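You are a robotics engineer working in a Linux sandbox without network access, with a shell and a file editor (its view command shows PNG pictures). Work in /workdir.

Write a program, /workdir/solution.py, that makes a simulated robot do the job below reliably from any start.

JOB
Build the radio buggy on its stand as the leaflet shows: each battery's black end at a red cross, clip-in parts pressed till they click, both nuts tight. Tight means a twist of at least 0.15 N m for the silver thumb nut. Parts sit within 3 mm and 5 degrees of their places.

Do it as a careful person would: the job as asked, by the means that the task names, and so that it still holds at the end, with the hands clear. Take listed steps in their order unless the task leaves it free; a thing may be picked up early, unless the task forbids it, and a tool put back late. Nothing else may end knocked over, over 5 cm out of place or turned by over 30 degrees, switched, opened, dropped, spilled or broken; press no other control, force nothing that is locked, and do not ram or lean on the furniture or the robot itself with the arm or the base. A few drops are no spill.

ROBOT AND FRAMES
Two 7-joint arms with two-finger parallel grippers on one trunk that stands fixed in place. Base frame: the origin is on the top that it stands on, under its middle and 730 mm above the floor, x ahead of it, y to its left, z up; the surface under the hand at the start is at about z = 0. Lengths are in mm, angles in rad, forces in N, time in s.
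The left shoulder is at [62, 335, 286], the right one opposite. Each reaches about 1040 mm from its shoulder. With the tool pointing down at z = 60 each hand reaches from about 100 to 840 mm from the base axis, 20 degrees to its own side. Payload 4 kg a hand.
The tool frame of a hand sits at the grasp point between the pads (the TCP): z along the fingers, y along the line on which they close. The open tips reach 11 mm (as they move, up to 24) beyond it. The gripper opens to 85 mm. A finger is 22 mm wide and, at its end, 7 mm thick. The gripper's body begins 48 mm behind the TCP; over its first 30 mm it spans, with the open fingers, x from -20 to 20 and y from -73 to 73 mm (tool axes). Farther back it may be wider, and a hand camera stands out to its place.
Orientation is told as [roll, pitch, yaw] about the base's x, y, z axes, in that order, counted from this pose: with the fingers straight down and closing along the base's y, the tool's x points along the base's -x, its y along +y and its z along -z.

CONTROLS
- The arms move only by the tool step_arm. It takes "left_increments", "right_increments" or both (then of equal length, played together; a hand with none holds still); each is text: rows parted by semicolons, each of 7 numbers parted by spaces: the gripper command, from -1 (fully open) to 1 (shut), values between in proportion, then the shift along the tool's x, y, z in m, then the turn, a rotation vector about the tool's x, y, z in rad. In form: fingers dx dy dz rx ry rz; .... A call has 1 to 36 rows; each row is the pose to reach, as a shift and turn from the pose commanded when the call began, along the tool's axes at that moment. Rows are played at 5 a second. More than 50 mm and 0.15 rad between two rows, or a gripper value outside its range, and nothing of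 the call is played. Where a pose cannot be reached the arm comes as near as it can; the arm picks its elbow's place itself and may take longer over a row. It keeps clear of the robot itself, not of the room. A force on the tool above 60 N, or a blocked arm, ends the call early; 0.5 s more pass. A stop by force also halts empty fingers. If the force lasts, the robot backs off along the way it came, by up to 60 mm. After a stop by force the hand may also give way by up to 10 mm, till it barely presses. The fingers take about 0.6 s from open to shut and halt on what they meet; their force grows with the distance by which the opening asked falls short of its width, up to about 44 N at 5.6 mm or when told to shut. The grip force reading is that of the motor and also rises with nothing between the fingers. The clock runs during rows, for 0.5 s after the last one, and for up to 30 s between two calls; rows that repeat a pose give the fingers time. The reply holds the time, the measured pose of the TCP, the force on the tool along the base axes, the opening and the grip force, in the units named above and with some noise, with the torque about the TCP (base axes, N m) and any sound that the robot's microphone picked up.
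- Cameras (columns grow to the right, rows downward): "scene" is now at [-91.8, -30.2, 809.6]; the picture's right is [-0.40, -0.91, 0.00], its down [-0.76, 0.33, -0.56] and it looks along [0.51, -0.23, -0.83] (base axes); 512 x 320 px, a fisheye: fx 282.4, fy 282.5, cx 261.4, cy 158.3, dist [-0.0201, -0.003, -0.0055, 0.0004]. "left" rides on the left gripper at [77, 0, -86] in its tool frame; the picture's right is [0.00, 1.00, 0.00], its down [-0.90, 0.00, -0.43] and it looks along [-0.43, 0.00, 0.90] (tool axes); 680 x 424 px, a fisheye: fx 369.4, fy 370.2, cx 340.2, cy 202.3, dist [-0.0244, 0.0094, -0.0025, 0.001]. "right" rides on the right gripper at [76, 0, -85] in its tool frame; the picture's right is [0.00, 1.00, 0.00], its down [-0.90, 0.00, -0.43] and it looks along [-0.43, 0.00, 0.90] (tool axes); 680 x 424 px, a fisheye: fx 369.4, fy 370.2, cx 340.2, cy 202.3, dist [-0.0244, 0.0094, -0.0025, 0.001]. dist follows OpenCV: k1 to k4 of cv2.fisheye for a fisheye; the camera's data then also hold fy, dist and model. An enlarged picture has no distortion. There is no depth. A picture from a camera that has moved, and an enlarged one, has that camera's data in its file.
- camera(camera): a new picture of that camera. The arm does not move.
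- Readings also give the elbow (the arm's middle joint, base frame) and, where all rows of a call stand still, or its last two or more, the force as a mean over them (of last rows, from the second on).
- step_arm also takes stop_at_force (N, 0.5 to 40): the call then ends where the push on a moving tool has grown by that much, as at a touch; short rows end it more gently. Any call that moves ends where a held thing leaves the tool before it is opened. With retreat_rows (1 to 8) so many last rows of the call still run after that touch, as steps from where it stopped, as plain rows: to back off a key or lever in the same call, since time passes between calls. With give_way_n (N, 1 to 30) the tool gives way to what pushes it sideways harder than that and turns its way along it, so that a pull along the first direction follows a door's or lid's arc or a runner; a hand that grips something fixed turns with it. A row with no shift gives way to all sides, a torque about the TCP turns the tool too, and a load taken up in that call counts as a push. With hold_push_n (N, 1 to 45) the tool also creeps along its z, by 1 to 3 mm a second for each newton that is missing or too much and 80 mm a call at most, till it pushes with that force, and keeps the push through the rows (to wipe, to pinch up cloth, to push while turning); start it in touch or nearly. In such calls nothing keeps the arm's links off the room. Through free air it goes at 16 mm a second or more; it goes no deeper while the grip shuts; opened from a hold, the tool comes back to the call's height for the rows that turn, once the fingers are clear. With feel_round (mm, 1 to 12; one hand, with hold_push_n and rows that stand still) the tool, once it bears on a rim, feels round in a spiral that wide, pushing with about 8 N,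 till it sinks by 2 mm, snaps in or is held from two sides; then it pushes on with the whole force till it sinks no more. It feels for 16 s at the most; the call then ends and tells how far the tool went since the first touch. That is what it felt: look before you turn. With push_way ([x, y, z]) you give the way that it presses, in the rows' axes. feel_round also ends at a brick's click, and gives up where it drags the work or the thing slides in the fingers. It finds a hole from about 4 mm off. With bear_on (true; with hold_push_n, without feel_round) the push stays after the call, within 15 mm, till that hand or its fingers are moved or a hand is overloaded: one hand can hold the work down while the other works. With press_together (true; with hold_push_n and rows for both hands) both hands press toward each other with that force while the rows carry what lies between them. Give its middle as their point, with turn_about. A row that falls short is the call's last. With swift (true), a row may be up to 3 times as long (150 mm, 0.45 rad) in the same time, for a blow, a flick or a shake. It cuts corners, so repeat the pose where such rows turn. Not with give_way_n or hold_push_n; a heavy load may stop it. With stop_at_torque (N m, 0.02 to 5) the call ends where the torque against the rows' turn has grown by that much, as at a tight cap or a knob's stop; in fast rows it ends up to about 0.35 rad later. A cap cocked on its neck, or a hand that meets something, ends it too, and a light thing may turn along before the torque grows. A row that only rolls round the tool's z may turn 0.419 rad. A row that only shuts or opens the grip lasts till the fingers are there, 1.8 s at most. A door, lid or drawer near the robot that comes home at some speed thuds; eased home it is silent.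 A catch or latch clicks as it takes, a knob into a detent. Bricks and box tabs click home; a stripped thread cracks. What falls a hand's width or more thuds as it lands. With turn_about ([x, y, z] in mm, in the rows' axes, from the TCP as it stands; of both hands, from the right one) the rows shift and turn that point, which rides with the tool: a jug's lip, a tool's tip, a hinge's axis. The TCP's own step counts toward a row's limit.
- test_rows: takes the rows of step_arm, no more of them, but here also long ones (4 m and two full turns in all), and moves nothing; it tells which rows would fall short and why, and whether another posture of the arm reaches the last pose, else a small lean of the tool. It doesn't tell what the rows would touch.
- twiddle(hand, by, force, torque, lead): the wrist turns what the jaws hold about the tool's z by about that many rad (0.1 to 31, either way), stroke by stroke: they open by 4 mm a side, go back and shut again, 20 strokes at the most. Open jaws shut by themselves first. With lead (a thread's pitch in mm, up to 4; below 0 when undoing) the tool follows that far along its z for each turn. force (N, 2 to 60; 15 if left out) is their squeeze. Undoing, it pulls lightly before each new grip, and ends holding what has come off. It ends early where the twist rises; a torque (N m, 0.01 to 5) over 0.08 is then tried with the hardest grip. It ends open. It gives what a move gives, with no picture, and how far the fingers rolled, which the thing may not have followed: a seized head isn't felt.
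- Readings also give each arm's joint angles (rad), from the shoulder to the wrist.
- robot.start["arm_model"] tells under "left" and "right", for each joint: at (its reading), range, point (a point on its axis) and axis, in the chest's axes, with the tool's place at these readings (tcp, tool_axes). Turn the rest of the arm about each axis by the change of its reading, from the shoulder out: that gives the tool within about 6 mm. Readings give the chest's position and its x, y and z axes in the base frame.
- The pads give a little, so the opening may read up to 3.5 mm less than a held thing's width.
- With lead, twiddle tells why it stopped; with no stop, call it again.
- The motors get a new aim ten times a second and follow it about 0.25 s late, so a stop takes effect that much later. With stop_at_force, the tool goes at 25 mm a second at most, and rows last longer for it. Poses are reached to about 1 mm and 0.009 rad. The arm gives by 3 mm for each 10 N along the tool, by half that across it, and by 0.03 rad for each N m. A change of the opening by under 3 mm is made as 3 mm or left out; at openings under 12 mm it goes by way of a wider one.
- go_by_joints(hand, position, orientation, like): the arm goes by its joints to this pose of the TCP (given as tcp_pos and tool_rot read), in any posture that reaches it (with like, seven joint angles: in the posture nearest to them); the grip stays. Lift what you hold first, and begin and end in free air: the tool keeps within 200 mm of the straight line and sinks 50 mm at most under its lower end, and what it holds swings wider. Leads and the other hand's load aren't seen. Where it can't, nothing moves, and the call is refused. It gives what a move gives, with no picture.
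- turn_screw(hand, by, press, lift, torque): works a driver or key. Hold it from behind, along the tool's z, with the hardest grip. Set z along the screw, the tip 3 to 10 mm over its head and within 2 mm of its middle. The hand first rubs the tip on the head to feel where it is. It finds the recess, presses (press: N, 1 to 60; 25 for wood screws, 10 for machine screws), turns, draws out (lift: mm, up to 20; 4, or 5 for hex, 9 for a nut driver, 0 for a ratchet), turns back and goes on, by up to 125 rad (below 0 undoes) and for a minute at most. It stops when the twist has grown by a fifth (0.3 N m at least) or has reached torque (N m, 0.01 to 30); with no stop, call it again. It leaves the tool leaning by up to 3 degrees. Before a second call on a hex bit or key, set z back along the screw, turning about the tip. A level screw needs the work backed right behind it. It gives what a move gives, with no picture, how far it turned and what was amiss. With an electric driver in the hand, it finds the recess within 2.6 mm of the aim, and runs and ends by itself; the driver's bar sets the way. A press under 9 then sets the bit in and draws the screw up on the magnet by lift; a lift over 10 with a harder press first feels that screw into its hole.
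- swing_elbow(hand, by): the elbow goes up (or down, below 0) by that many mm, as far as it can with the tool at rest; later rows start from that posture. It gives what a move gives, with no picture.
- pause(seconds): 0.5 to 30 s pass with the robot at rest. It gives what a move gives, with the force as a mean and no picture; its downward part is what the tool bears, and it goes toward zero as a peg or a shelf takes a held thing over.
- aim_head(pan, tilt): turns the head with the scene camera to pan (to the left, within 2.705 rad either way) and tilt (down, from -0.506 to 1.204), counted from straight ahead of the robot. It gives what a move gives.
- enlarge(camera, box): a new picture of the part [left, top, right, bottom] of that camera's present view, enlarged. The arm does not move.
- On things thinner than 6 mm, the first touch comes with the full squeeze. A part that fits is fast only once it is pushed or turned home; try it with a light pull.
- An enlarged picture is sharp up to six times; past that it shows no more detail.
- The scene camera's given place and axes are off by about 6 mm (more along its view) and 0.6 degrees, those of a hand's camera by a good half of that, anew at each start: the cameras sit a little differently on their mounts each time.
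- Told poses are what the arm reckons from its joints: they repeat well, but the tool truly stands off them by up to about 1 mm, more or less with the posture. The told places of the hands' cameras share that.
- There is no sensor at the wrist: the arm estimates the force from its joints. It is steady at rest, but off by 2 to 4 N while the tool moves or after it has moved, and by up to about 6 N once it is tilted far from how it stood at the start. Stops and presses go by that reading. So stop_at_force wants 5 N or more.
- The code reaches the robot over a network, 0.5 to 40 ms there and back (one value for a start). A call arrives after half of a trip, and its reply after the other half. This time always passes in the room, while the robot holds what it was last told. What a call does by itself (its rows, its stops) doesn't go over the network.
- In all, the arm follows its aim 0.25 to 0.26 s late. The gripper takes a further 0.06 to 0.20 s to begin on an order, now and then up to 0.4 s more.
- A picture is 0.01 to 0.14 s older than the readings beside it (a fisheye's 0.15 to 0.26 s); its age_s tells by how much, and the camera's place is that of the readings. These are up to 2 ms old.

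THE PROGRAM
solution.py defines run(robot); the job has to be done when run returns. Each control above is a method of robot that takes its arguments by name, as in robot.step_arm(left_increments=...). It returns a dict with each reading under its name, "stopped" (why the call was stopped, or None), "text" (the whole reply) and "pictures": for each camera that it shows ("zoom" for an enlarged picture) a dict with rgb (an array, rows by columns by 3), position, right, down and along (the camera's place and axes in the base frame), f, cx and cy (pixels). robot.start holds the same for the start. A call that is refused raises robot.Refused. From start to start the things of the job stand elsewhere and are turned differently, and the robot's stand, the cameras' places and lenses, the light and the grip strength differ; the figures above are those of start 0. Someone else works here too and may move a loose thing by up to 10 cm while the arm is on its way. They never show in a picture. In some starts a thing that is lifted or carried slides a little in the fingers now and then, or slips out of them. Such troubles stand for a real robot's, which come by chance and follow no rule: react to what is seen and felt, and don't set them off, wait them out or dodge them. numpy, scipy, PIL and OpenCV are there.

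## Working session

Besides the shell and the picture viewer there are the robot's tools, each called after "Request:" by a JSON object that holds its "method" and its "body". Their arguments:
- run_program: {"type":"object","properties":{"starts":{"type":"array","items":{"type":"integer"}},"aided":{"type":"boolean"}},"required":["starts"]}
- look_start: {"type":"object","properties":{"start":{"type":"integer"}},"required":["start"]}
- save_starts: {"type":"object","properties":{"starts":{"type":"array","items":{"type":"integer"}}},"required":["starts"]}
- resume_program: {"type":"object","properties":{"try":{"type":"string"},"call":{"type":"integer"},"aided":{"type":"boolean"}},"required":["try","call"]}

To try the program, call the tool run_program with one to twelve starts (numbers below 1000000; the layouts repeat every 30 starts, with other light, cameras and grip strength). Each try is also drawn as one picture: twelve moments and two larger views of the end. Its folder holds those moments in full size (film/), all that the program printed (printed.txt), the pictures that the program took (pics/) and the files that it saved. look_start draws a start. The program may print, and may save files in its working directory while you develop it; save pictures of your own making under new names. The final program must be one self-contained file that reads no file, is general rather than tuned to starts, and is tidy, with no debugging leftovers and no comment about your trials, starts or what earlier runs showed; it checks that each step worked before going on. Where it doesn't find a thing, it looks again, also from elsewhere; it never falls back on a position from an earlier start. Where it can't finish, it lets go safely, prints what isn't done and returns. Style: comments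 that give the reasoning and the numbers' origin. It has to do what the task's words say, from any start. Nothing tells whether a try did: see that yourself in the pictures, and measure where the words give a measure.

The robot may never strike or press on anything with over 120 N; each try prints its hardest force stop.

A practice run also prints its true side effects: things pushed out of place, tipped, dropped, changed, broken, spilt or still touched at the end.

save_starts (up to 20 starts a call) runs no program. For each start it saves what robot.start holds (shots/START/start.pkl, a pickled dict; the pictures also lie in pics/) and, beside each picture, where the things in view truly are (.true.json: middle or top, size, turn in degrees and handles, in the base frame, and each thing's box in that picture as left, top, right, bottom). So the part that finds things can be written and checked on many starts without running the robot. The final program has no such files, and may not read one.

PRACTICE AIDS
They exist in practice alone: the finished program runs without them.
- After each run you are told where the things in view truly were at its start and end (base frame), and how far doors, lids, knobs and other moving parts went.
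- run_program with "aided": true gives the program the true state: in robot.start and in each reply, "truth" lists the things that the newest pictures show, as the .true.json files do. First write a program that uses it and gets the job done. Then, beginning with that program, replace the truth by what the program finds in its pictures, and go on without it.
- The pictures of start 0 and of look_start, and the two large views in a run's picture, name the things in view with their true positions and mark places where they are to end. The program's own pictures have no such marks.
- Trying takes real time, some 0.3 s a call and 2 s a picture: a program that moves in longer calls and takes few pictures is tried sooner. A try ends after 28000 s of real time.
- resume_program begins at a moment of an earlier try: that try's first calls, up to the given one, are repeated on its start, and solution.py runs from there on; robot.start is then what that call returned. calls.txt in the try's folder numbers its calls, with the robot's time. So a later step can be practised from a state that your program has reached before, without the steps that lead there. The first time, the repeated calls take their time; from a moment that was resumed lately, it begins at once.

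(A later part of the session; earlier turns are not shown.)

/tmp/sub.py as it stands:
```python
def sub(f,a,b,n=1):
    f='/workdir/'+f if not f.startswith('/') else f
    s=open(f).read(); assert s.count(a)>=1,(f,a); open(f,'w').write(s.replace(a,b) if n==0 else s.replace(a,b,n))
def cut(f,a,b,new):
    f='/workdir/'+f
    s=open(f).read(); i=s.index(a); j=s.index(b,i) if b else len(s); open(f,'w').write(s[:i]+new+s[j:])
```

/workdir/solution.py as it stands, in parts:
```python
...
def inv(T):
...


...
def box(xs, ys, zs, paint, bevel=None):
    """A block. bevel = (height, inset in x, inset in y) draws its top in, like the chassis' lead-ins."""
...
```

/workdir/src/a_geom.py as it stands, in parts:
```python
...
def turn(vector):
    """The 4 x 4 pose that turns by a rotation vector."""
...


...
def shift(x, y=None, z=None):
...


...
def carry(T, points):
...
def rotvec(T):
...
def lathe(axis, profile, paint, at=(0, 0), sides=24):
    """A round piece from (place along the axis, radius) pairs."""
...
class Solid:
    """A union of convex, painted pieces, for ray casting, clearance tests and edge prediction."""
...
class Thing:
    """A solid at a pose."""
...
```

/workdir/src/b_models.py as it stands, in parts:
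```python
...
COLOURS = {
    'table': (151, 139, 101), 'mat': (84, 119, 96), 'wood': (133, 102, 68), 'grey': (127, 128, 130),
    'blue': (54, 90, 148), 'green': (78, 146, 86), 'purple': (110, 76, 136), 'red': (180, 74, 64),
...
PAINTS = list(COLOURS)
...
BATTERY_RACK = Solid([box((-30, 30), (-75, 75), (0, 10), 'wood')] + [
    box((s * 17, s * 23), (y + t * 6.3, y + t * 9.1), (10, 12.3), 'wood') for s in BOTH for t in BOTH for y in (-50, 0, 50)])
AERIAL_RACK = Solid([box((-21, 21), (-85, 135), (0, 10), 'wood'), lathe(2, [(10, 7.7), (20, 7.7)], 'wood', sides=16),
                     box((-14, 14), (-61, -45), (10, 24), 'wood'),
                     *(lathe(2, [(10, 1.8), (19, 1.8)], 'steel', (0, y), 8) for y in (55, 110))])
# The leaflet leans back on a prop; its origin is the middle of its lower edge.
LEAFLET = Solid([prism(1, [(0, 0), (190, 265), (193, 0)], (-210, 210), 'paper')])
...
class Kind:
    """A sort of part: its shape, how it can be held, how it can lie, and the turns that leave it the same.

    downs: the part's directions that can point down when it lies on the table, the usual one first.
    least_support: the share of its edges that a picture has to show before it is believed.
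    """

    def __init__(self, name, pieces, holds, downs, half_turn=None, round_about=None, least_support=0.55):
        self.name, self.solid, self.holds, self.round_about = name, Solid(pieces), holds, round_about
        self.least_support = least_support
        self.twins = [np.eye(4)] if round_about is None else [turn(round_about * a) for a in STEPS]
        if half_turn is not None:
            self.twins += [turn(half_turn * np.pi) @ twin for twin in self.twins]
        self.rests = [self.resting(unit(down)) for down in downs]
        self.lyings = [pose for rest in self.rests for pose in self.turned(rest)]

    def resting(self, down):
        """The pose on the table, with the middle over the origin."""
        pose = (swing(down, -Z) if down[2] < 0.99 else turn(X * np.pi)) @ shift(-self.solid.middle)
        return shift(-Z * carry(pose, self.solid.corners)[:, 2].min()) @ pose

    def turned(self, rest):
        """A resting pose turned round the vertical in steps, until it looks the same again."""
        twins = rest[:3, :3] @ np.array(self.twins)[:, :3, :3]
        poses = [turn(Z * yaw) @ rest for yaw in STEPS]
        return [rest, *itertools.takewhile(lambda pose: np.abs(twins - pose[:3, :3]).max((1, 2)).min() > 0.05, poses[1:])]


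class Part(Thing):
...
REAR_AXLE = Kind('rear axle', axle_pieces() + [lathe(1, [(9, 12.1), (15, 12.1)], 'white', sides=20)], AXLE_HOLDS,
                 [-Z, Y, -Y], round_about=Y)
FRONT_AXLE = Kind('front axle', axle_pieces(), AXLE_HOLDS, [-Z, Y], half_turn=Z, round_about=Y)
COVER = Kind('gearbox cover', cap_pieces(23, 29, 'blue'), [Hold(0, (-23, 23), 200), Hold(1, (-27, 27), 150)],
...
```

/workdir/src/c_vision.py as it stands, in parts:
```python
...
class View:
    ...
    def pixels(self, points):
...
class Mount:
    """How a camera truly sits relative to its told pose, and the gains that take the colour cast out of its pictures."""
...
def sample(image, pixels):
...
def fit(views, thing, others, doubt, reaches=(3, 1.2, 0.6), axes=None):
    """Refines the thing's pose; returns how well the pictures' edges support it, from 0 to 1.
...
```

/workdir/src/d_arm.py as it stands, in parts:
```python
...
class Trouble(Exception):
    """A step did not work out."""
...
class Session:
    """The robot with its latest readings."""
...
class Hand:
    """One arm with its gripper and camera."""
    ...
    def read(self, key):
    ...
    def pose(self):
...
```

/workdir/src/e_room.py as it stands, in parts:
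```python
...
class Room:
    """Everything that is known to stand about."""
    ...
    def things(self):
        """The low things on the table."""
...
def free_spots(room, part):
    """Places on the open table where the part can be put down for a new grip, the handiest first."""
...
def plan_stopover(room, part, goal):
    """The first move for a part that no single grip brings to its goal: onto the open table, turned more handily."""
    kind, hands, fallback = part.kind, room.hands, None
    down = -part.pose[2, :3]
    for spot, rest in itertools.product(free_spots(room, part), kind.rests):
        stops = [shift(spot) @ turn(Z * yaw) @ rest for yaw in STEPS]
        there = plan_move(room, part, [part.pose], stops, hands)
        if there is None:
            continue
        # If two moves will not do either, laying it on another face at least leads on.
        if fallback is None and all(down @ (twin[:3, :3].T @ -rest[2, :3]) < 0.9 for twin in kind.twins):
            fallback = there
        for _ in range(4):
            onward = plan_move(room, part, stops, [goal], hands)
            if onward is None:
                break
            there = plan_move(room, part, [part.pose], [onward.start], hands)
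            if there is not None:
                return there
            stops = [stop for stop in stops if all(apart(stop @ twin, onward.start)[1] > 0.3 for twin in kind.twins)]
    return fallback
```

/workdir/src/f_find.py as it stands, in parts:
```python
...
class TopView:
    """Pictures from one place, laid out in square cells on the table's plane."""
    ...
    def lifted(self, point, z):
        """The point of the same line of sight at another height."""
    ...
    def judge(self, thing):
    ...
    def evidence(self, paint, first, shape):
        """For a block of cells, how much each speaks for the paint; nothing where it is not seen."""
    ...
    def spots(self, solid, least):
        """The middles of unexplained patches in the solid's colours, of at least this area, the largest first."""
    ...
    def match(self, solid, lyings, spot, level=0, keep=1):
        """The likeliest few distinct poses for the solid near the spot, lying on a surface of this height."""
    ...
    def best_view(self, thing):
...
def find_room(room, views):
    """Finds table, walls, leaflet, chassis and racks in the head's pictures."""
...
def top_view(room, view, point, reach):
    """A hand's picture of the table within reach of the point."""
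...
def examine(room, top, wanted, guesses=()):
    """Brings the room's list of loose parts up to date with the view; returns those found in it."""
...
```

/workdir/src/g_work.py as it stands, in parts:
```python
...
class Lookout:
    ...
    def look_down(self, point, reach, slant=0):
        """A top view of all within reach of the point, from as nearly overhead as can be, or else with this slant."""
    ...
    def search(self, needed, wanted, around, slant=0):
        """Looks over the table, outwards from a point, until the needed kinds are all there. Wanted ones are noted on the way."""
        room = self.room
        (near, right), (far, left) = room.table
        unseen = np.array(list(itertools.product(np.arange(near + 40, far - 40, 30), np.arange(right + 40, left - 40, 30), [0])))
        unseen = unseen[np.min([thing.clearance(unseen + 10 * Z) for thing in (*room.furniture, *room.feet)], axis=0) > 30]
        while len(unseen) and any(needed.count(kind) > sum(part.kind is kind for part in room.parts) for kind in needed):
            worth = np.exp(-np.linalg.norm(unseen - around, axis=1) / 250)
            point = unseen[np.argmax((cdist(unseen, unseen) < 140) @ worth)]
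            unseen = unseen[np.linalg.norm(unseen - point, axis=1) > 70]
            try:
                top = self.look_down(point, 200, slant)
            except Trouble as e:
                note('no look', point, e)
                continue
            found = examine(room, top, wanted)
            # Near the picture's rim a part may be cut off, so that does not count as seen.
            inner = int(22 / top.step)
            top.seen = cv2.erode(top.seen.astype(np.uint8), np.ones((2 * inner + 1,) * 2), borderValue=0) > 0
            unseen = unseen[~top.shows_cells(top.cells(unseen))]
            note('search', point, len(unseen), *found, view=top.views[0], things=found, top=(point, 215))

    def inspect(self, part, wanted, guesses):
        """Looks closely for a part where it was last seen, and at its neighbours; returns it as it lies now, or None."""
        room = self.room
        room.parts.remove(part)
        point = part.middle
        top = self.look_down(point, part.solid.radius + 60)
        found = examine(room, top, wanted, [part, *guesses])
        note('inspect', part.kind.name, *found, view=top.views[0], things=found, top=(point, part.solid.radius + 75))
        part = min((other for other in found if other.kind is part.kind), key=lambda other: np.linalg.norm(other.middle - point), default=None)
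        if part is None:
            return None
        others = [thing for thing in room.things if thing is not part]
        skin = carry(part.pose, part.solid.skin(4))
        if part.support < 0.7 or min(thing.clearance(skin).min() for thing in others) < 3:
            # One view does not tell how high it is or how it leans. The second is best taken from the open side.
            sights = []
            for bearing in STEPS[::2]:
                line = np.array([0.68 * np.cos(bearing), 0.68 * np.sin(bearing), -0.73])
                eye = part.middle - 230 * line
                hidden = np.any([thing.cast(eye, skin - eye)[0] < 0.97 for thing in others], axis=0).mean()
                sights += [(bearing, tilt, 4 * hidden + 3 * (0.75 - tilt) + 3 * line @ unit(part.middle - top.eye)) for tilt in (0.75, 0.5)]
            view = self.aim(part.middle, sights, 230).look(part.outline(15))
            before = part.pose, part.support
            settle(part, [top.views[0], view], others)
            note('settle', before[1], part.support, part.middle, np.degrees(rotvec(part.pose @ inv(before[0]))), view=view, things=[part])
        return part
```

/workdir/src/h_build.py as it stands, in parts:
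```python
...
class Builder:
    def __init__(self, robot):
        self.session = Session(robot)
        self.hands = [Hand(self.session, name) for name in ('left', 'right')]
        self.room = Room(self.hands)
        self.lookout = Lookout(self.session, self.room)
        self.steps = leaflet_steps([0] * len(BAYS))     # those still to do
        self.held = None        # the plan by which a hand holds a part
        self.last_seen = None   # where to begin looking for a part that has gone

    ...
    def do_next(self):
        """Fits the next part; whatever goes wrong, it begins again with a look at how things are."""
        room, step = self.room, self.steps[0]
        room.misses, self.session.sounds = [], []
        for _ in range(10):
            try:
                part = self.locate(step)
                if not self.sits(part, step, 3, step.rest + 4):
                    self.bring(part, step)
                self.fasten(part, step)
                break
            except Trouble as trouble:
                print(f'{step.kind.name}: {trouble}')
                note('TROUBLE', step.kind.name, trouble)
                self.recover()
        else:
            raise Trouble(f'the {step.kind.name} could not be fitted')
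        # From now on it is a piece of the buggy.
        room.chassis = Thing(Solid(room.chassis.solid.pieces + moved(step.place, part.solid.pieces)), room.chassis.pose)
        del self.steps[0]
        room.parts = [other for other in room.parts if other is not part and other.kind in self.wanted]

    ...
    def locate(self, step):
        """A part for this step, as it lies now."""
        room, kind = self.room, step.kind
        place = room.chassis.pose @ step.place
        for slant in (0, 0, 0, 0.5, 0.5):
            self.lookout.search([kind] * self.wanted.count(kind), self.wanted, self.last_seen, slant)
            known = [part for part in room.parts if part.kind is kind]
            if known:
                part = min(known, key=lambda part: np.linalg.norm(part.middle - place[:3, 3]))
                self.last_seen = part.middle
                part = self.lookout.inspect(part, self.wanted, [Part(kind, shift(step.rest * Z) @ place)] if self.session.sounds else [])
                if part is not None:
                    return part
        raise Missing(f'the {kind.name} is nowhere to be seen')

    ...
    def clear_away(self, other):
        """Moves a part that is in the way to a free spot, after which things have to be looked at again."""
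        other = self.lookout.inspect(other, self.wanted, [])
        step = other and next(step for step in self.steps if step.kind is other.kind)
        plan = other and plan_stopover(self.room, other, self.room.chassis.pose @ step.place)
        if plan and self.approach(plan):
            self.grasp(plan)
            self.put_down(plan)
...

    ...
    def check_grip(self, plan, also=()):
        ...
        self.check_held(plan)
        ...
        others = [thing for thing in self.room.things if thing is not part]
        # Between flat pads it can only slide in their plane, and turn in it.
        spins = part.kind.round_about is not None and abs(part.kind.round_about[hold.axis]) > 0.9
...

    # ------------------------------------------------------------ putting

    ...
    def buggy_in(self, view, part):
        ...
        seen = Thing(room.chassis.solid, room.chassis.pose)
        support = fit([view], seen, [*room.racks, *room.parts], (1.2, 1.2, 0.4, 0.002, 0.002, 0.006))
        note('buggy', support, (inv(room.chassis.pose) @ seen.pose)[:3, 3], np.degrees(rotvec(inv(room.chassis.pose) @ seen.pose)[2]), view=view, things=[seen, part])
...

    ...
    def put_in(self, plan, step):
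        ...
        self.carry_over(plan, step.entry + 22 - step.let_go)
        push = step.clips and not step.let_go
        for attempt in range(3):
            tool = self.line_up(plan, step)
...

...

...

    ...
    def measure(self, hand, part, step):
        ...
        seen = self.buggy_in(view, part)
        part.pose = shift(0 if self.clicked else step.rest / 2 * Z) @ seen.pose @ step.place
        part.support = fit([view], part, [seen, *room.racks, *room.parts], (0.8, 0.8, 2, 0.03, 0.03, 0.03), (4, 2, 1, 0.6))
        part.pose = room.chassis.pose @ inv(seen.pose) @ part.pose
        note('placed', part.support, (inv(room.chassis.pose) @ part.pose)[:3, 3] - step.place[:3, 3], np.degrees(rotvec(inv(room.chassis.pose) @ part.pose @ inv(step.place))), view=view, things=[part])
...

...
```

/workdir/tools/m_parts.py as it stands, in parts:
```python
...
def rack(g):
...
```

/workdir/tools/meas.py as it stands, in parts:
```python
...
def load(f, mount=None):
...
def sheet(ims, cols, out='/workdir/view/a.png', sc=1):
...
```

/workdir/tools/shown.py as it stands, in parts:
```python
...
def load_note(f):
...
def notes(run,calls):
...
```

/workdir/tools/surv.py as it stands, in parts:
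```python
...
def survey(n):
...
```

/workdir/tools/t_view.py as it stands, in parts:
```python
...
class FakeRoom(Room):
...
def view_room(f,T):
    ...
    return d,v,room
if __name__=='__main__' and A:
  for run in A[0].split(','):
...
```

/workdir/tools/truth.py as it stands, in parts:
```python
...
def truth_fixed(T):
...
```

View /workdir/view/a.png

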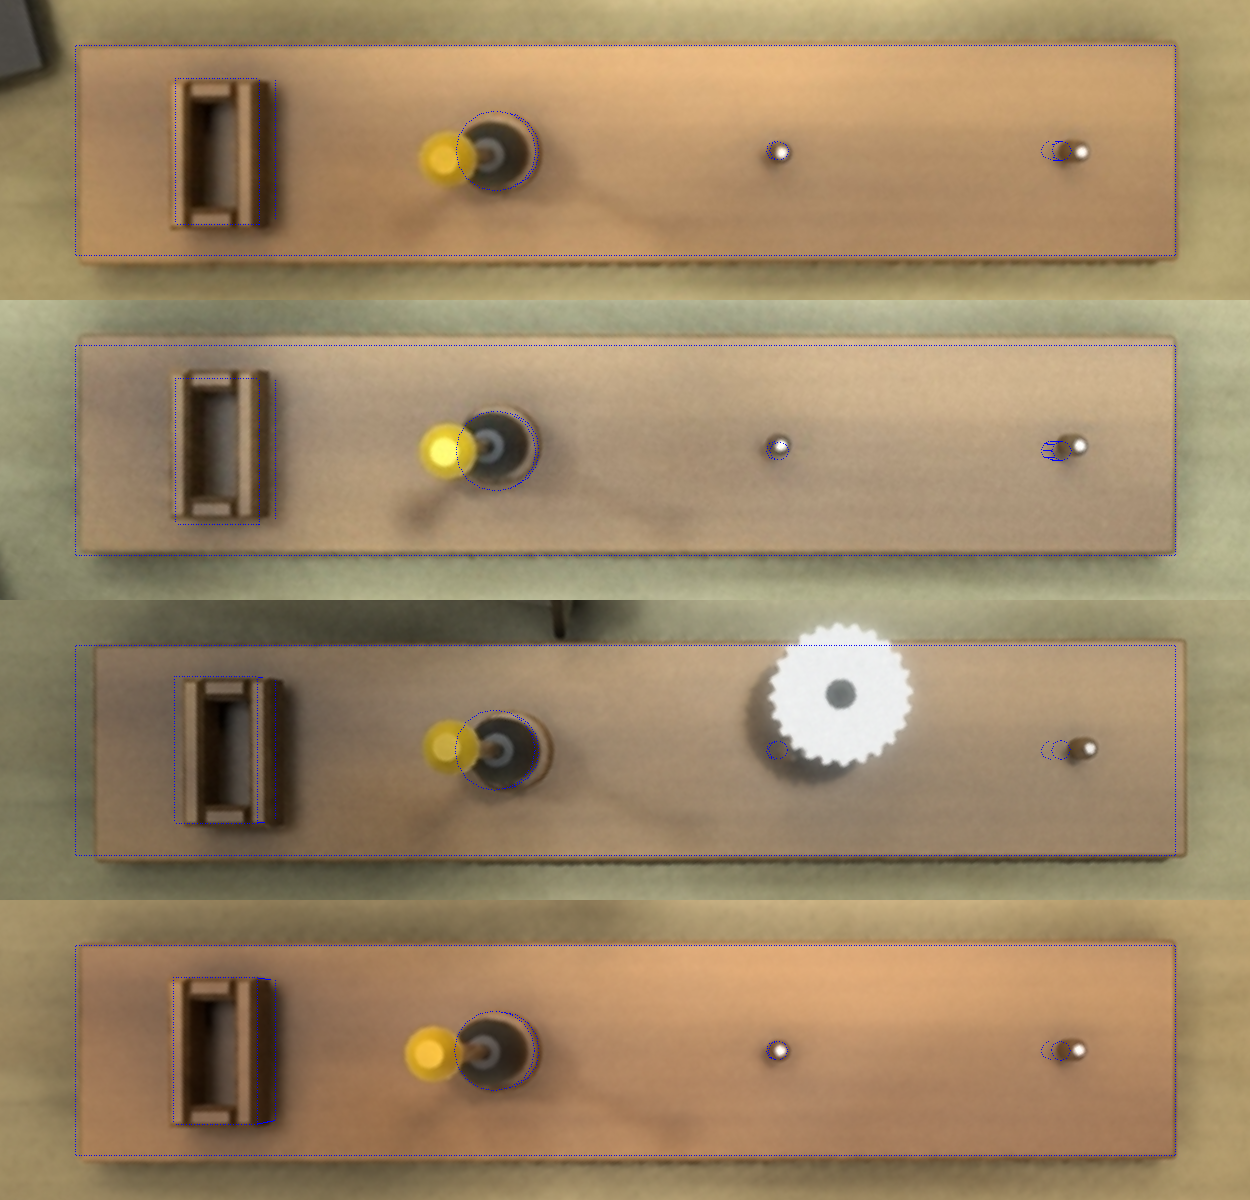

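```bash
cd /workdir; cat > /tmp/e.py <<'E'
exec(open('/tmp/sub.py').read())
cut('src/b_models.py','AERIAL_RACK = Solid(','# The leaflet leans','''AERIAL_RACK = Solid([box((-22, 22), (-84.5, 135), (0, 10), 'wood'),
                     lathe(2, [(10, 7.7), (20, 7.7)], 'wood', sides=16), lathe(2, [(19, 5.9), (20.1, 5.9)], 'hole', sides=16),
                     box((-14, 14), (-62, -46.5), (10, 24), 'wood'), box((-11, 11), (-59, -49.5), (23, 24.1), 'hole'),
                     *(lathe(2, [(10, 1.8), (19, 1.8)], 'steel', (0, y), 8) for y in (55, 112))])
''')
sub('src/b_models.py',"'wood': (133, 102, 68)","'wood': (150, 119, 85)")
E
python3 /tmp/e.py; cat > /tmp/a.py <<'E'
import sys
sys.argv=['x']
exec(open('/workdir/tools/t_view.py').read())
for run in ('030_start2','030_start1','026_start17','026_start4'):
  for f in notes(run,[]):
    d=pickle.load(open(f,'rb'))
    if not d['text'].startswith('rack'): continue
    v=load_note(f); room=FakeRoom(); room.cover=v.cover; room.table=d['table']; rack=v.things[0]
    S=BATTERY_RACK if abs(rack.solid.radius-AERIAL_RACK.radius)>15 else AERIAL_RACK
    top=top_view(room,v,rack.middle,rack.solid.radius+55); print(d['text'], v.mount.gains)
    for yaw in (0,np.pi):
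        for p in top.match(S,[turn(Z*yaw)],top.lifted(rack.middle,0)):
            t=Thing(S,p); s=fit([v],t,[],(5,5,.05,.0005,.0005,.03),(2*top.step+2,2.5,1.2)); print('  ',round(s,2),t.pose[:3,3].round(1),np.round(top.judge(t),2))
E
OMP_NUM_THREADS=1 python3 /tmp/a.py; cat tools/t_head.py tools/surv.py
```

```text
rack [440.41 101.38   0.  ] 0.06 [1.02 1.01 1.02]
   0.86 [441.  100.9  -0. ] [4254.11    1.1     0.54    0.06]
   0.86 [441.  100.9  -0. ] [4254.11    1.1     0.54    0.06]
rack [ 449.84 -393.91    0.  ] -179.71 [0.79 0.81 0.84]
   0.89 [ 450.6 -444.7   -0. ] [7209.89    0.93    1.      0.  ]
   0.69 [ 450.4 -394.4    0. ] [7031.96    0.9     1.      0.  ]
rack [438.86 250.82  -0.01] 179.88 [0.99 0.95 0.89]
   0.7 [438.8 250.8   0. ] [6693.86    0.94    1.      0.14]
   0.7 [438.8 250.7   0. ] [6693.86    0.94    1.      0.14]
rack [ 448.24 -294.04   -0.  ] -0.02 [0.79 0.74 0.67]
   0.88 [ 448.5 -294.6    0. ] [7300.26    0.93    1.      0.  ]
   0.68 [ 448.8 -244.4    0. ] [7178.9     0.93    1.      0.  ]
rack [339.72  97.29   0.01] -0.25 [1.05 1.03 1.02]
   0.85 [340.3  97.6  -0. ] [7111.68    1.      1.      0.04]
   0.86 [340.3  97.6  -0. ] [7109.54    1.      1.      0.04]
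rack [ 350.41 -459.02    0.  ] 0.23 [0.92 0.89 0.84]
   0.82 [ 350.2 -441.8    0. ] [6458.73    0.83    1.      0.02]
   0.66 [ 350.  -391.3    0. ] [6249.57    0.81    1.      0.02]
rack [440.41  97.71   0.01] 0.38 [1.16 1.19 1.23]
   0.91 [440.9  97.3   0. ] [7367.09    1.03    1.      0.03]
   0.91 [440.9  97.3   0. ] [7366.46    1.03    1.      0.03]
rack [ 450.41 -461.61    0.  ] 0.18 [0.81 0.86 0.87]
   0.89 [ 450.2 -444.3    0. ] [7814.86    1.      1.      0.  ]
   0.73 [ 450.1 -394.8    0. ] [7608.3     0.98    1.      0.  ]
exec(open('/workdir/tools/t_find.py').read())
DBG=0
KIT=[s.kind for s in LEAFLET_STEPS]
for n in map(int,sys.argv[1:]):
    d,V,T=survey(n); room=start(n); t=time.time()
    ok=find_room(room,V); fixed,(dx,yc)=truth_fixed(T); off=(room.chassis.pose-fixed[0].pose)[:3,3]
    def err(a,b): return '(%.0f %.0f %.0f°)'%(*(a.pose-b.pose)[:2,3]-off[:2],np.degrees(rotvec(a.pose@inv(b.pose))[2]))
    print(n,ok,'off',off[:2].round(),'table',np.array(room.table[1])-off[:2]-(dx,yc),*[err(a,b) for a,b in zip([room.chassis,*room.racks,room.furniture[1]],fixed)],'%.0fs'%(time.time()-t),end=' ')
    top=TopView(V,*room.table,1.5); top.mask(room)
    for th in room.things: top.explain(th)
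    F=find_parts(top,room,KIT,[Part(AERIAL,r.pose@shift(0,0,12)) for r in room.racks if r.solid is AERIAL_RACK]); print('%.0fs'%(time.time()-t))
    P=[truth_part(t) for t in T if truth_kind(t['name'])]; used=[]; line=''
    for p in F:
        q=min([q for q in P if q.kind is p.kind],key=lambda q:np.linalg.norm(q.middle-p.middle)); e=np.linalg.norm(p.middle-q.middle-off)
        a=np.degrees(min(apart(p.pose@w,q.pose)[1] for w in p.kind.twins))
        if e<25: used.append(q)
        if e>14 or a>12 or p.info[1]<0.45 or p.info[4]<0.7: line+=' %s%s e%.0f a%.0f s%.0f q%.2f v%.1f r%.2f E%.2f;'%('FALSE ' if e>=25 else '',p.kind.name,e,a,*p.info)
    print('   ',line,' MISSING',[(q.kind.name,round(float(top.covered(q)[2]),1)) for q in P if q not in used])
    show(top,room.things+F,'/workdir/view/f%d.png'%n)
exec(open('/workdir/tools/meas.py').read())
def survey(n):
    d=pickle.load(open(glob.glob('/workdir/runs/02[45]_start%d/survey.pkl'%n)[0],'rb'))
    views=[View(t['pictures']['zoom']) for t in d['tiles']]
    T={}
    for t in [*d['tiles'],d['start'],d['aimed']]:
        for x in t['truth']: T[(x['name'],*x['centre'])]=x
    return d,views,list(T.values())
def ortho(views,xs=(-200,850),ys=(-850,750),s=1.5,z=0):
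    gx,gy=np.meshgrid(np.arange(xs[1],xs[0],-s),np.arange(ys[1],ys[0],-s),indexing='ij')
    P=np.stack([gx,gy,gx*0+z],-1); out=np.zeros(P.shape,'uint8'); best=np.zeros(gx.shape)
    for v in views:
        px=v.pixels(P); m=np.minimum(px,v.size-1-px).min(-1); im=sample(v.rgb,px); k=m>best; out[k]=im[k]; best[k]=m[k]
    return out
```

```bash
cd /workdir; cat > /tmp/e.py <<'E'
exec(open('/tmp/sub.py').read())
cut('src/h_build.py','        # Between flat pads it can only slide','    # ------------------------------------------------------------ putting','''        # Between flat pads it can only slide in their plane, and turn in it. One view tells that turn badly,
        # so a larger change is believed only where it fits clearly better.
        spins = part.kind.round_about is not None and abs(part.kind.round_about[hold.axis]) > 0.9
        before, supports = part.pose, [fit([view], Thing(solid, part.pose), others, np.ones(6), ())]
        support = supports[0]
        for slide, twist, reaches in ((0.7, 0.006, (3, 1.2, 0.6)), (2, 0.05, (5, 2.5, 1.2, 0.6)), (6, 0.2, (12, 6, 3, 1.5, 0.6))):
            held = Thing(solid, before)
            better = fit([view], held, others, (slide, 0.3, slide, 0.006, 0.001 if spins else twist, 0.006), reaches, hand.pose)
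            supports.append(better)
            if better > support + 0.04:
                support, part.pose = better, held.pose
        note('in hand', np.round(supports, 2), hand.pose[:3, :3].T @ (part.middle - carry(before, part.solid.middle)), np.degrees(rotvec(inv(hand.pose) @ part.pose @ plan.grip)), view=view, things=[Thing(solid, part.pose)])
        if support < 0.45:
            raise Trouble('it cannot be made out between the fingers')
        plan.grip = inv(part.pose) @ hand.pose
        return view

''')
cut('src/h_build.py','        part.pose = shift(0 if self.clicked','        part.pose = room.chassis.pose @ inv(seen.pose)','''        # One view mixes up height and sideways shift, so it is taken to be in its place unless that fits clearly worse.
        part.support = -1
        for height, doubt, handicap in ((0, 0.4, 0), (step.rest, 0.4, 0), (step.rest, 2, 0.06)):
            tried = Thing(part.solid, shift(height * Z) @ seen.pose @ step.place)
            support = fit([view], tried, [seen, *room.racks, *(other for other in room.parts if other is not part)],
                          (doubt, doubt, doubt, *[0.02 * doubt] * 3), (1 + 2 * doubt, 0.5 + doubt, 0.6))
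            note('   tried', support, (inv(seen.pose) @ tried.pose)[:3, 3] - step.place[:3, 3])
            if support - handicap > part.support:
                part.support, part.pose = support, tried.pose
''')
sub('src/h_build.py',"support = fit([view], seen, [*room.racks, *room.parts], (1.2","support = fit([view], seen, [*room.racks, *room.parts], (1.2")
cut('src/h_build.py','        for slant in (0, 0, 0, 0.5, 0.5):','        raise Missing','''        guesses = [Part(kind, shift(step.rest * Z) @ place)] if self.tried else []
        for slant in (0, 0, 0.5, 0.5):
            self.lookout.search([other for other in self.wanted if other.family is kind.family], self.wanted, self.last_seen, slant)
            known = [part for part in room.parts if part.kind.family is kind.family]
            for part in sorted(known, key=lambda part: (part.kind is not kind, np.linalg.norm(part.middle - place[:3, 3]))):
                self.last_seen = part.middle
                part = self.lookout.inspect(part, kind, self.wanted, guesses)
                if part is not None:
                    return part
''')
sub('src/h_build.py',"other = self.lookout.inspect(other, self.wanted, [])","other = self.lookout.inspect(other, other.kind, self.wanted)")
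sub('src/h_build.py',"        self.last_seen = None   # where","        self.tried = False      # whether the present part has been to its place\n        self.last_seen = None   # where")
sub('src/h_build.py',"        room.misses, self.session.sounds = [], []\n","        room.misses, self.session.sounds, self.tried = [], [], False\n")
sub('src/h_build.py',"        push = step.clips and not step.let_go\n","        push, self.tried = step.clips and not step.let_go, True\n")
cut('src/g_work.py','    def inspect(self','        if part is None:','''    def inspect(self, seen, kind, wanted, guesses=()):
        """Looks closely at where a part was seen; returns the nearest part of this kind as it lies now, or None."""
        room, point = self.room, seen.middle
        room.parts = [other for other in room.parts if other is not seen]
        top = self.look_down(point, seen.solid.radius + 60)
        found = examine(room, top, wanted, [seen, *guesses])
        note('inspect', kind.name, *found, view=top.views[0], things=found, top=(point, seen.solid.radius + 75))
        part = min((other for other in found if other.kind is kind), key=lambda other: np.linalg.norm(other.middle - point), default=None)
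''')
sub('src/g_work.py',"        while len(unseen) and any(needed.count(kind) > sum(part.kind is kind for part in room.parts) for kind in needed):","        needed = [kind.family for kind in needed]\n        while len(unseen) and any(needed.count(kind) > sum(part.kind.family is kind for part in room.parts) for kind in needed):")
sub('src/b_models.py',"        self.least_support = least_support\n","        self.least_support, self.family = least_support, family or self\n")
sub('src/b_models.py',"round_about=None, least_support=0.55):","round_about=None, least_support=0.55, family=None):")
sub('src/b_models.py',"before it is believed.\n","before it is believed.\n    family: a kind that it may be taken for from afar.\n")
sub('src/b_models.py',"half_turn=Z, round_about=Y)","half_turn=Z, round_about=Y, family=REAR_AXLE)")
sub('src/e_room.py',"    for spot, rest in itertools.product(free_spots(room, part), kind.rests):","    # Where it lies has been found wanting.\n    spots = [spot for spot in free_spots(room, part) if np.linalg.norm(spot - part.middle) > 60]\n    for spot, rest in itertools.product(spots, kind.rests):")
E
python3 /tmp/e.py; cat > tools/t_head.py <<'E'
import sys
exec(open('/workdir/tools/surv.py').read()); exec(open('/workdir/tools/truth.py').read())
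def note(*a,**k): pass
class Fake:
    def __init__(s,d): s.start=d
for n in map(int,sys.argv[1:]):
    d,V,T=survey(n); S=Session(Fake(d['start'])); H=[Hand(S,'left'),Hand(S,'right')]; room=Room(H); t=time.time(); m=Mount()
    for v in V: v.mount=m
    find_room(room,V); fixed,(dx,yc)=truth_fixed(T)
    if room.chassis is None: print(n,'no chassis'); continue
    off=(room.chassis.pose-fixed[0].pose)[:3,3]
    def err(a): b=min(fixed,key=lambda b:np.linalg.norm(b.middle-a.middle)); return '(%.0f %.0f %.0f°)'%(*(a.middle-b.middle)[:2]-off[:2],np.degrees(rotvec(a.pose@inv(b.pose))[2]))
    print(n,'off',off[:2].round(),'table',(np.array(room.table[1])-off[:2]-(dx,yc)).round(),*[err(a) for a in [room.chassis,*room.racks,room.furniture[1]]],'%.0fs'%(time.time()-t))
E
export OMP_NUM_THREADS=1; (python3 tools/t_head.py 0 1 2 3 4 5 6 7 8 9 > /tmp/o1 2>&1 &  python3 tools/t_head.py 10 11 12 13 14 15 16 17 18 19 > /tmp/o2 2>&1; wait); cat /tmp/o1 /tmp/o2
```

```text
0 off [-13.   5.] table [721. 577.] (-0 -0 -0°) (-3 -4 180°) (-5 7 -0°) (-3 -5 -0°) 3s
1 off [-3.  1.] table [732. 587.] (0 -0 -0°) (-1 -0 -0°) (-4 3 -0°) (-0 1 -0°) 2s
2 off [-12.   6.] table [729. 585.] (-0 -0 -0°) (-1 -0 180°) (-3 3 -0°) (1 -0 -1°) 2s
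3 off [-2. 12.] table [734. 589.] (0 -0 0°) (-1 2 180°) (-1 4 0°) (1 -1 0°) 2s
4 off [3. 7.] table [738. 590.] (-0 -0 -1°) (1 1 -0°) (-3 2 -0°) (160 192 -5°) 2s
5 off [-5.  0.] table [737. 588.] (-0 -0 -0°) (0 2 -0°) (-1 -0 -0°) (4 1 0°) 2s
6 off [-1.  6.] table [742. 600.] (-0 0 0°) (-1 7 -180°) (3 -2 0°) (6 8 0°) 2s
7 off [-9. -3.] table [741. 595.] (0 -0 -1°) (2 0 179°) (-5 -2 -1°) (283 -4 88°) 2s
8 off [3. 1.] table [741. 585.] (-0 0 -0°) (1 1 180°) (-2 1 -0°) (12 4 -0°) 2s
9 off [-7. -6.] table [739. 583.] (0 -0 0°) (-2 2 -180°) (1 -0 0°) (162 -182 -6°) 2s
10 off [-2.  4.] table [734. 584.] (-0 -0 -0°) (-1 1 -180°) (-0 1 0°) (176 241 1°) 3s
11 off [ 1. -8.] table [737. 586.] (-0 -0 -0°) (0 1 180°) (-1 -2 -0°) (3 -1 0°) 2s
12 off [-2.  2.] table [731. 580.] (0 -0 -0°) (-2 -1 -180°) (-1 2 0°) (1 -0 -0°) 2s
13 off [-0. -1.] table [738. 589.] (-0 -0 -0°) (1 1 -0°) (-2 -1 -0°) (3 -1 -0°) 2s
14 off [-3. -6.] table [738. 585.] (-0 0 0°) (-2 3 -180°) (1 -0 0°) (4 -4 0°) 2s
15 off [-8.  2.] table [731. 583.] (-0 -0 -0°) (0 -2 179°) (-5 4 -1°) (-0 -4 -0°) 2s
16 off [-7. -5.] table [724. 573.] (0 -0 -0°) (-3 -7 -0°) (-5 7 -0°) (-8 -0 -2°) 2s
17 off [-0. -4.] table [730. 583.] (-0 -0 0°) (-3 1 1°) (2 0 1°) (10 -5 -4°) 2s
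18 off [-4. -1.] table [735. 586.] (-0 -0 -0°) (-1 2 0°) (0 1 0°) (1 -4 -6°) 2s
19 off [-6.  1.] table [735. 591.] (0 -0 -0°) (0 2 -0°) (-2 2 -0°) (13 5 -1°) 2s
```

```bash
cd /workdir; export OMP_NUM_THREADS=1; (python3 tools/t_view.py 030_start2 > /tmp/o1 2>&1 &  python3 tools/t_view.py 030_start1 > /tmp/o2 2>&1; wait); cat /tmp/o1 /tmp/o2;  python3 tools/shown.py 030_start2 54 60 71 94
```

```text
0063  motor e2 a90 s340 q0.57 v1.0 r0.00 E0.89; 
0071  FALSE bumper e483 a131 s639 q0.56 v0.8 r0.42 E0.61; 
0074  FALSE bumper e400 a118 s700 q0.55 v0.8 r0.40 E0.66; 
0097  FALSE bumper e494 a92 s649 q0.57 v1.0 r0.24 E0.64; 
0107  FALSE motor e600 a118 s200 q0.57 v0.7 r0.14 E0.66; 
0194  FALSE motor e353 a10 s259 q0.46 v1.0 r0.00 E0.92; 
030_start2 27 views 8.8 s each
0052  FALSE front axle e257 a19 s2213 q0.68 v1.0 r0.04 E0.79; MISSING [('rear axle', 1.0)]
0058  rear axle e3 a180 s831 q0.42 v0.6 r0.12 E0.75; 
0065  FALSE motor e353 a137 s144 q0.28 v0.7 r0.07 E0.65; 
0078  battery e12 a1 s476 q0.65 v1.0 r0.15 E0.90; 
030_start1 21 views 7.7 s each
```

View /workdir/view/a.png

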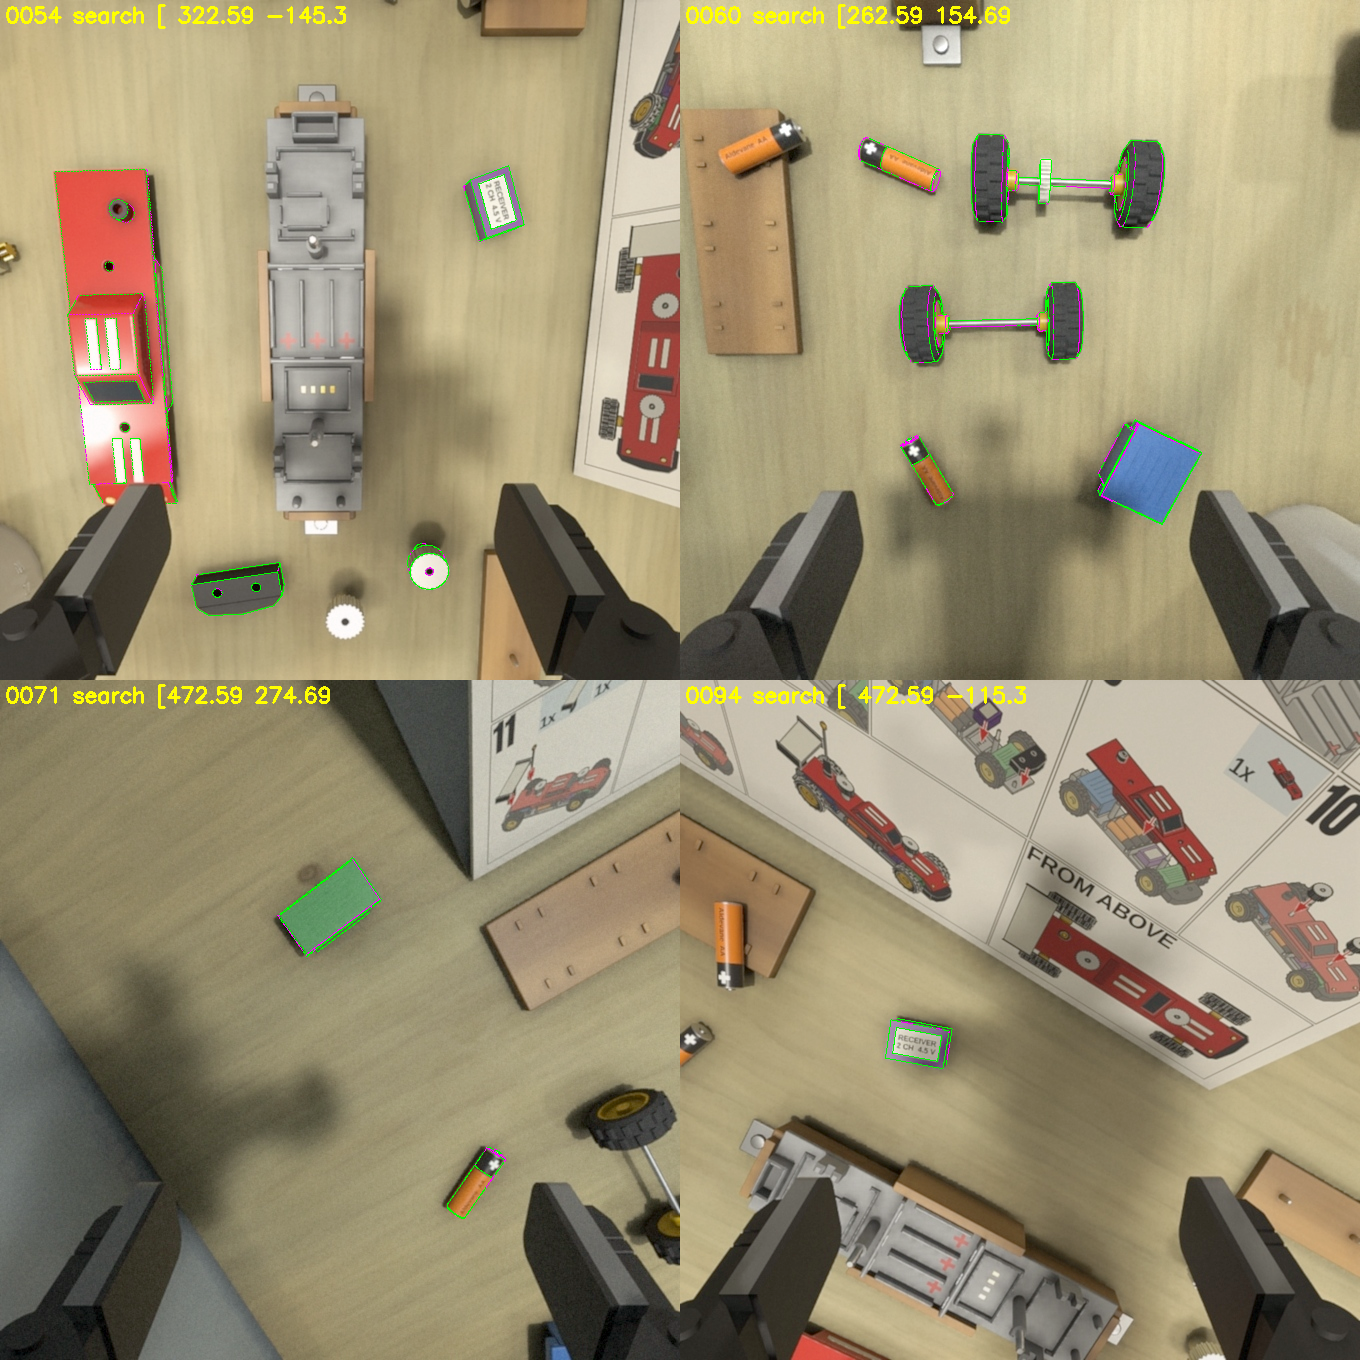

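```bash
cd /workdir; grep room runs/030_start2/log.txt | sed 's/array//g; s/np.float64//g; s/  */ /g' | cut -c1-300; cat > /tmp/a.py <<'E'
import sys
sys.argv=['x']
exec(open('/workdir/tools/t_view.py').read())
T=survey(2)[2]; ims=[]
for f in notes('030_start2',[60,94]):
    d,v,room=view_room(f,T); top=top_view(room,v,*d['top'])
    im=sample(v.rgb,v.pixels(top.points))[...,::-1].copy(); im[~top.seen]//=3; ims.append(im[::-1,::-1])
    print([ (t.solid.low.round(),t.pose[:3,3].round()) for t in v.cover][1:2])
sheet(ims,2,sc=1.5)
print([t for t in T if 'leaflet' in t['name']][:1])
E
OMP_NUM_THREADS=1 python3 /tmp/a.py
```

```text
 7 1.4 room (([ -90, -900]), ([714, 438])) (([ 297.41, -144.72, 31.98]), (-90.0)) (([428.2 , 103.07, -0.01]), (-180.0)) (([ 433.08, -435.88, -0.01]), (-0.0)) (([484.74, -38.97, -0.06]), (-2.0))
 16 15.9 room (([ -90, -900]), ([714, 438])) (([ 297.45, -144.74, 31.97]), (-90.0)) (([426.6 , 103.09, 0.01]), (-0.0)) (([ 433.07, -436.22, -0.03]), (-0.0)) (([ 493.34, -105.29, -0.01]), (29.0))
[(array([   0., -210.,    0.]), array([ 506., -111.,   -0.]))]
[(array([   0., -210.,    0.]), array([ 506., -111.,   -0.]))]
[{'name': 'buggy leaflet', 'centre': [588.0, -45.0, 133.0], 'size': [420.0, 193.0, 265.0], 'yaw': -91.0, 'tilt': 0, 'foot_top_z': [0.0, 265.0]}]
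```

View /workdir/view/a.png

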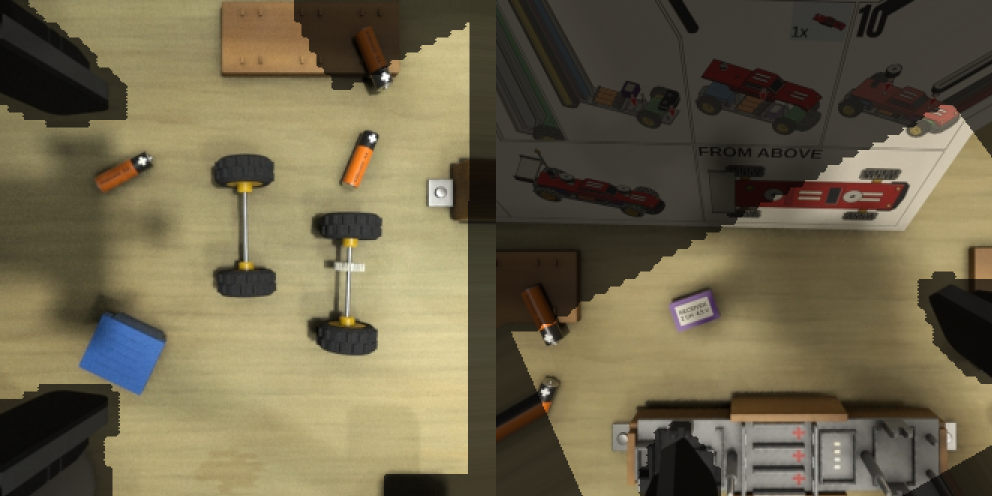

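```bash
cd /workdir; ls runs/030_start2/pics | head -30 | tr '\n' ' '; cat tools/truth.py | head -24; cat > /tmp/a.py <<'E'
import sys
exec(open('/workdir/tools/surv.py').read()); exec(open('/workdir/tools/truth.py').read())
def note(*a,**k): pass
class Fake:
    def __init__(s,d): s.start=d
def headviews(run,k):
    fs=sorted(glob.glob('/workdir/runs/%s/pics/*zoom.png'%run))[6*k:6*k+6]; m=Mount()
    return [load(f,m) for f in fs]
if __name__=='__main__':
  ims=[]
  for run,k in (('030_start2',1),('030_start1',1)):
    n=int(run.split('start')[1]); d,_,T=survey(n); S=Session(Fake(d['start'])); H=[Hand(S,'left'),Hand(S,'right')]; room=Room(H)
    V=headviews(run,k); room.screens=lambda eye:[]
    find_room(room,V); top=TopView(V,*room.table,8); 
    for spot in top.spots(LEAFLET,1500)[:4]:
        for p in top.match(LEAFLET,[turn(Z*y) for y in np.arange(-.8,.81,.2)],spot,keep=2):
            t=Thing(LEAFLET,p); j=top.judge(t); s=fit([top.best_view(t)],t,[],(5,5,.05,.0005,.0005,.03),(18,2.5,1.2)); print(spot,p[:2,3],np.degrees(rotvec(p)[2]).round(),np.round(j,2),round(s,2),t.pose[:2,3],np.degrees(rotvec(t.pose)[2]).round(),np.round(top.judge(t),2))
    top=TopView(V,(-300,-900),(1300,900),3)
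    im=(np.exp(top.tone[...,0])-6).clip(0,255).astype('uint8'); im=cv2.cvtColor(im,cv2.COLOR_GRAY2BGR); e=top.evidence(PAINTS.index('paper'),np.zeros(2,int),top.seen.shape)
    im[...,2]=np.clip(im[...,2]+120*e,0,255); ims.append(im[::-1,::-1])
  sheet(ims,2)
E
cp /tmp/a.py /tmp/hv.py; OMP_NUM_THREADS=1 python3 /tmp/a.py
```

```text
000_left.json 000_left.png 000_right.json 000_right.png 000_scene.json 000_scene.png 002_zoom.json 002_zoom.png 003_zoom.json 003_zoom.png 004_zoom.json 004_zoom.png 005_zoom.json 005_zoom.png 006_zoom.json 006_zoom.png 007_zoom.json 007_zoom.png 013_zoom.json 013_zoom.png 014_zoom.json 014_zoom.png 015_zoom.json 015_zoom.png 016_zoom.json 016_zoom.png 017_zoom.json 017_zoom.png 018_zoom.json 018_zoom.png def truth_kind(name):
    return {'geared rear axle': REAR_AXLE, 'plain front axle': FRONT_AXLE, 'buggy body': BODY, 'toy motor': MOTOR, 'gearbox cover': COVER, 'axle clamp': CLAMP,
            'orange battery': BATTERY, 'radio receiver': RECEIVER, 'buggy bumper': BUMPER, 'silver thumb nut': NUT, 'buggy aerial': AERIAL, 'buggy wing': WING}.get(name)
def truth_part(t):
    k = truth_kind(t['name']); yaw = np.radians(t['yaw']); R = np.eye(4)
    if k is MOTOR: yaw -= np.pi / 2; R = turn(Y * np.pi / 2)
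    if k is WING: R = turn(-Y * np.radians(t['tilt']))
    return Part(k, shift(t['centre']) @ turn(Z * yaw) @ R @ shift(-k.solid.middle))
def truth_fixed(T):
    xa, ya = [t['centre'][:2] for t in T if t['name'] == 'buggy aerial'][0]; dx, yc = xa - 450, ya + 295
    out = [Thing(CHASSIS, shift(310 + dx, yc, DECK) @ turn(-Z * np.pi / 2)), Thing(BATTERY_RACK, shift(440 + dx, yc + 247.5, 0)), Thing(AERIAL_RACK, shift(450 + dx, yc - 295, 0))]
    for l in [t for t in T if t['name'] == 'buggy leaflet'][:1]:
        out.append(Thing(LEAFLET, shift(*l['centre'][:2], 0) @ turn(Z * np.radians(l['yaw'] + 90)) @ shift(-96.5, 0, 0)))
    return out, (dx, yc)
def truth_room(room, T):
    T = list({(t['name'], *t['centre']): t for t in T}.values())
    room.parts = [truth_part(t) for t in T if truth_kind(t['name'])]
    fixed, (dx, yc) = truth_fixed(T)
    room.chassis, room.racks = fixed[0], fixed[1:3]
    room.furniture += fixed[3:] + [
        Thing(Solid([box((-300, 900), (yc + 580, yc + 900), (0, 1200), 'robot')]), np.eye(4)),
        Thing(Solid([box((735 + dx, 900), (-1200, 1200), (0, 1200), 'robot')]), np.eye(4)),
        Thing(Solid([box((670 + dx, 900), (-1200, yc - 250), (170, 270), 'robot')]), np.eye(4))]Traceback (most recent call last):
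  File "/tmp/a.py", line 14, in <module>
    find_room(room,V); top=TopView(V,*room.table,8);
    ~~~~~~~~~^^^^^^^^
  File "<string>", line 1474, in find_room
  File "<string>", line 1347, in mask
ValueError: cannot reshape array of size 1 into shape (80,120)
```

View /workdir/view/a.png

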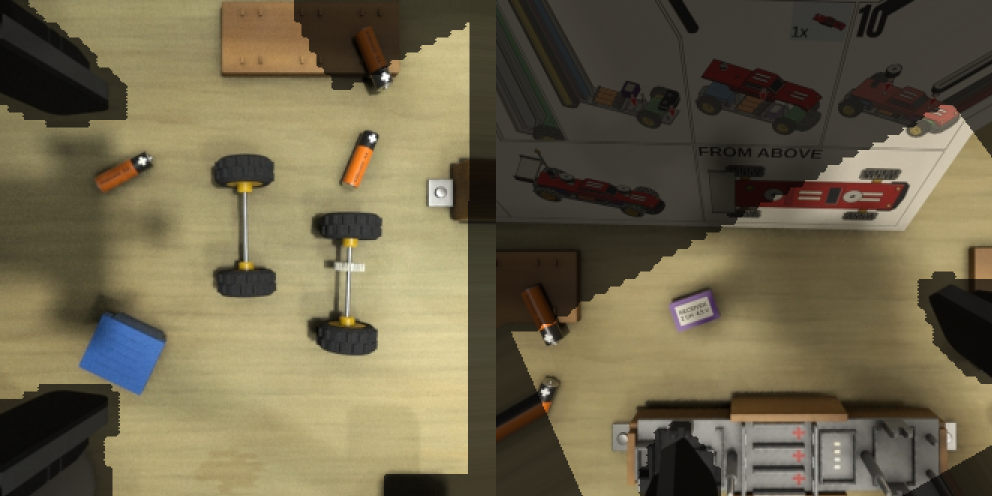

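```bash
cd /workdir; sed -i 's/room.screens=lambda eye:\[\]/room.screens=lambda eye:room.furniture/' /tmp/hv.py;  OMP_NUM_THREADS=1 python3 /tmp/hv.py
```

```text
[574 -44   0] [480.56 -38.59] -3.0 [83360.45     0.89     0.37     0.01] 0.29 [483.76 -39.25] -2.0 [84628.65     0.92     0.37     0.01]
[574 -44   0] [ 492.25 -103.03] 29.0 [69035.69     0.77     0.39     0.29] 0.24 [ 493.38 -106.04] 29.0 [68773.34     0.78     0.39     0.29]
[ 222 -692    0] [  91.67 -683.87] 29.0 [49483.88     0.57     0.79     0.18] 0.14 [  98.27 -686.81] 29.0 [48550.26     0.57     0.79     0.19]
[570 -36   0] [510.45 -43.4 ] -0.0 [69013.34     0.82     0.33     0.01] 0.39 [518.3  -42.74] -1.0 [70051.25     0.85     0.32     0.01]
[570 -36   0] [533.14  45.48] -40.0 [48012.12     0.59     0.37     0.25] 0.18 [540.08  47.73] -41.0 [47149.35     0.6      0.36     0.29]
[ 226 -684    0] [  88.31 -670.49] 29.0 [51022.37     0.58     0.81     0.22] 0.12 [  97.09 -677.15] 28.0 [49667.34     0.56     0.8      0.22]
[122 468   0] [ 73.32 611.95] -34.0 [17873.45     0.45     0.39     0.12] 0.26 [ 75.63 619.74] -34.0 [17691.49     0.47     0.37     0.12]
```

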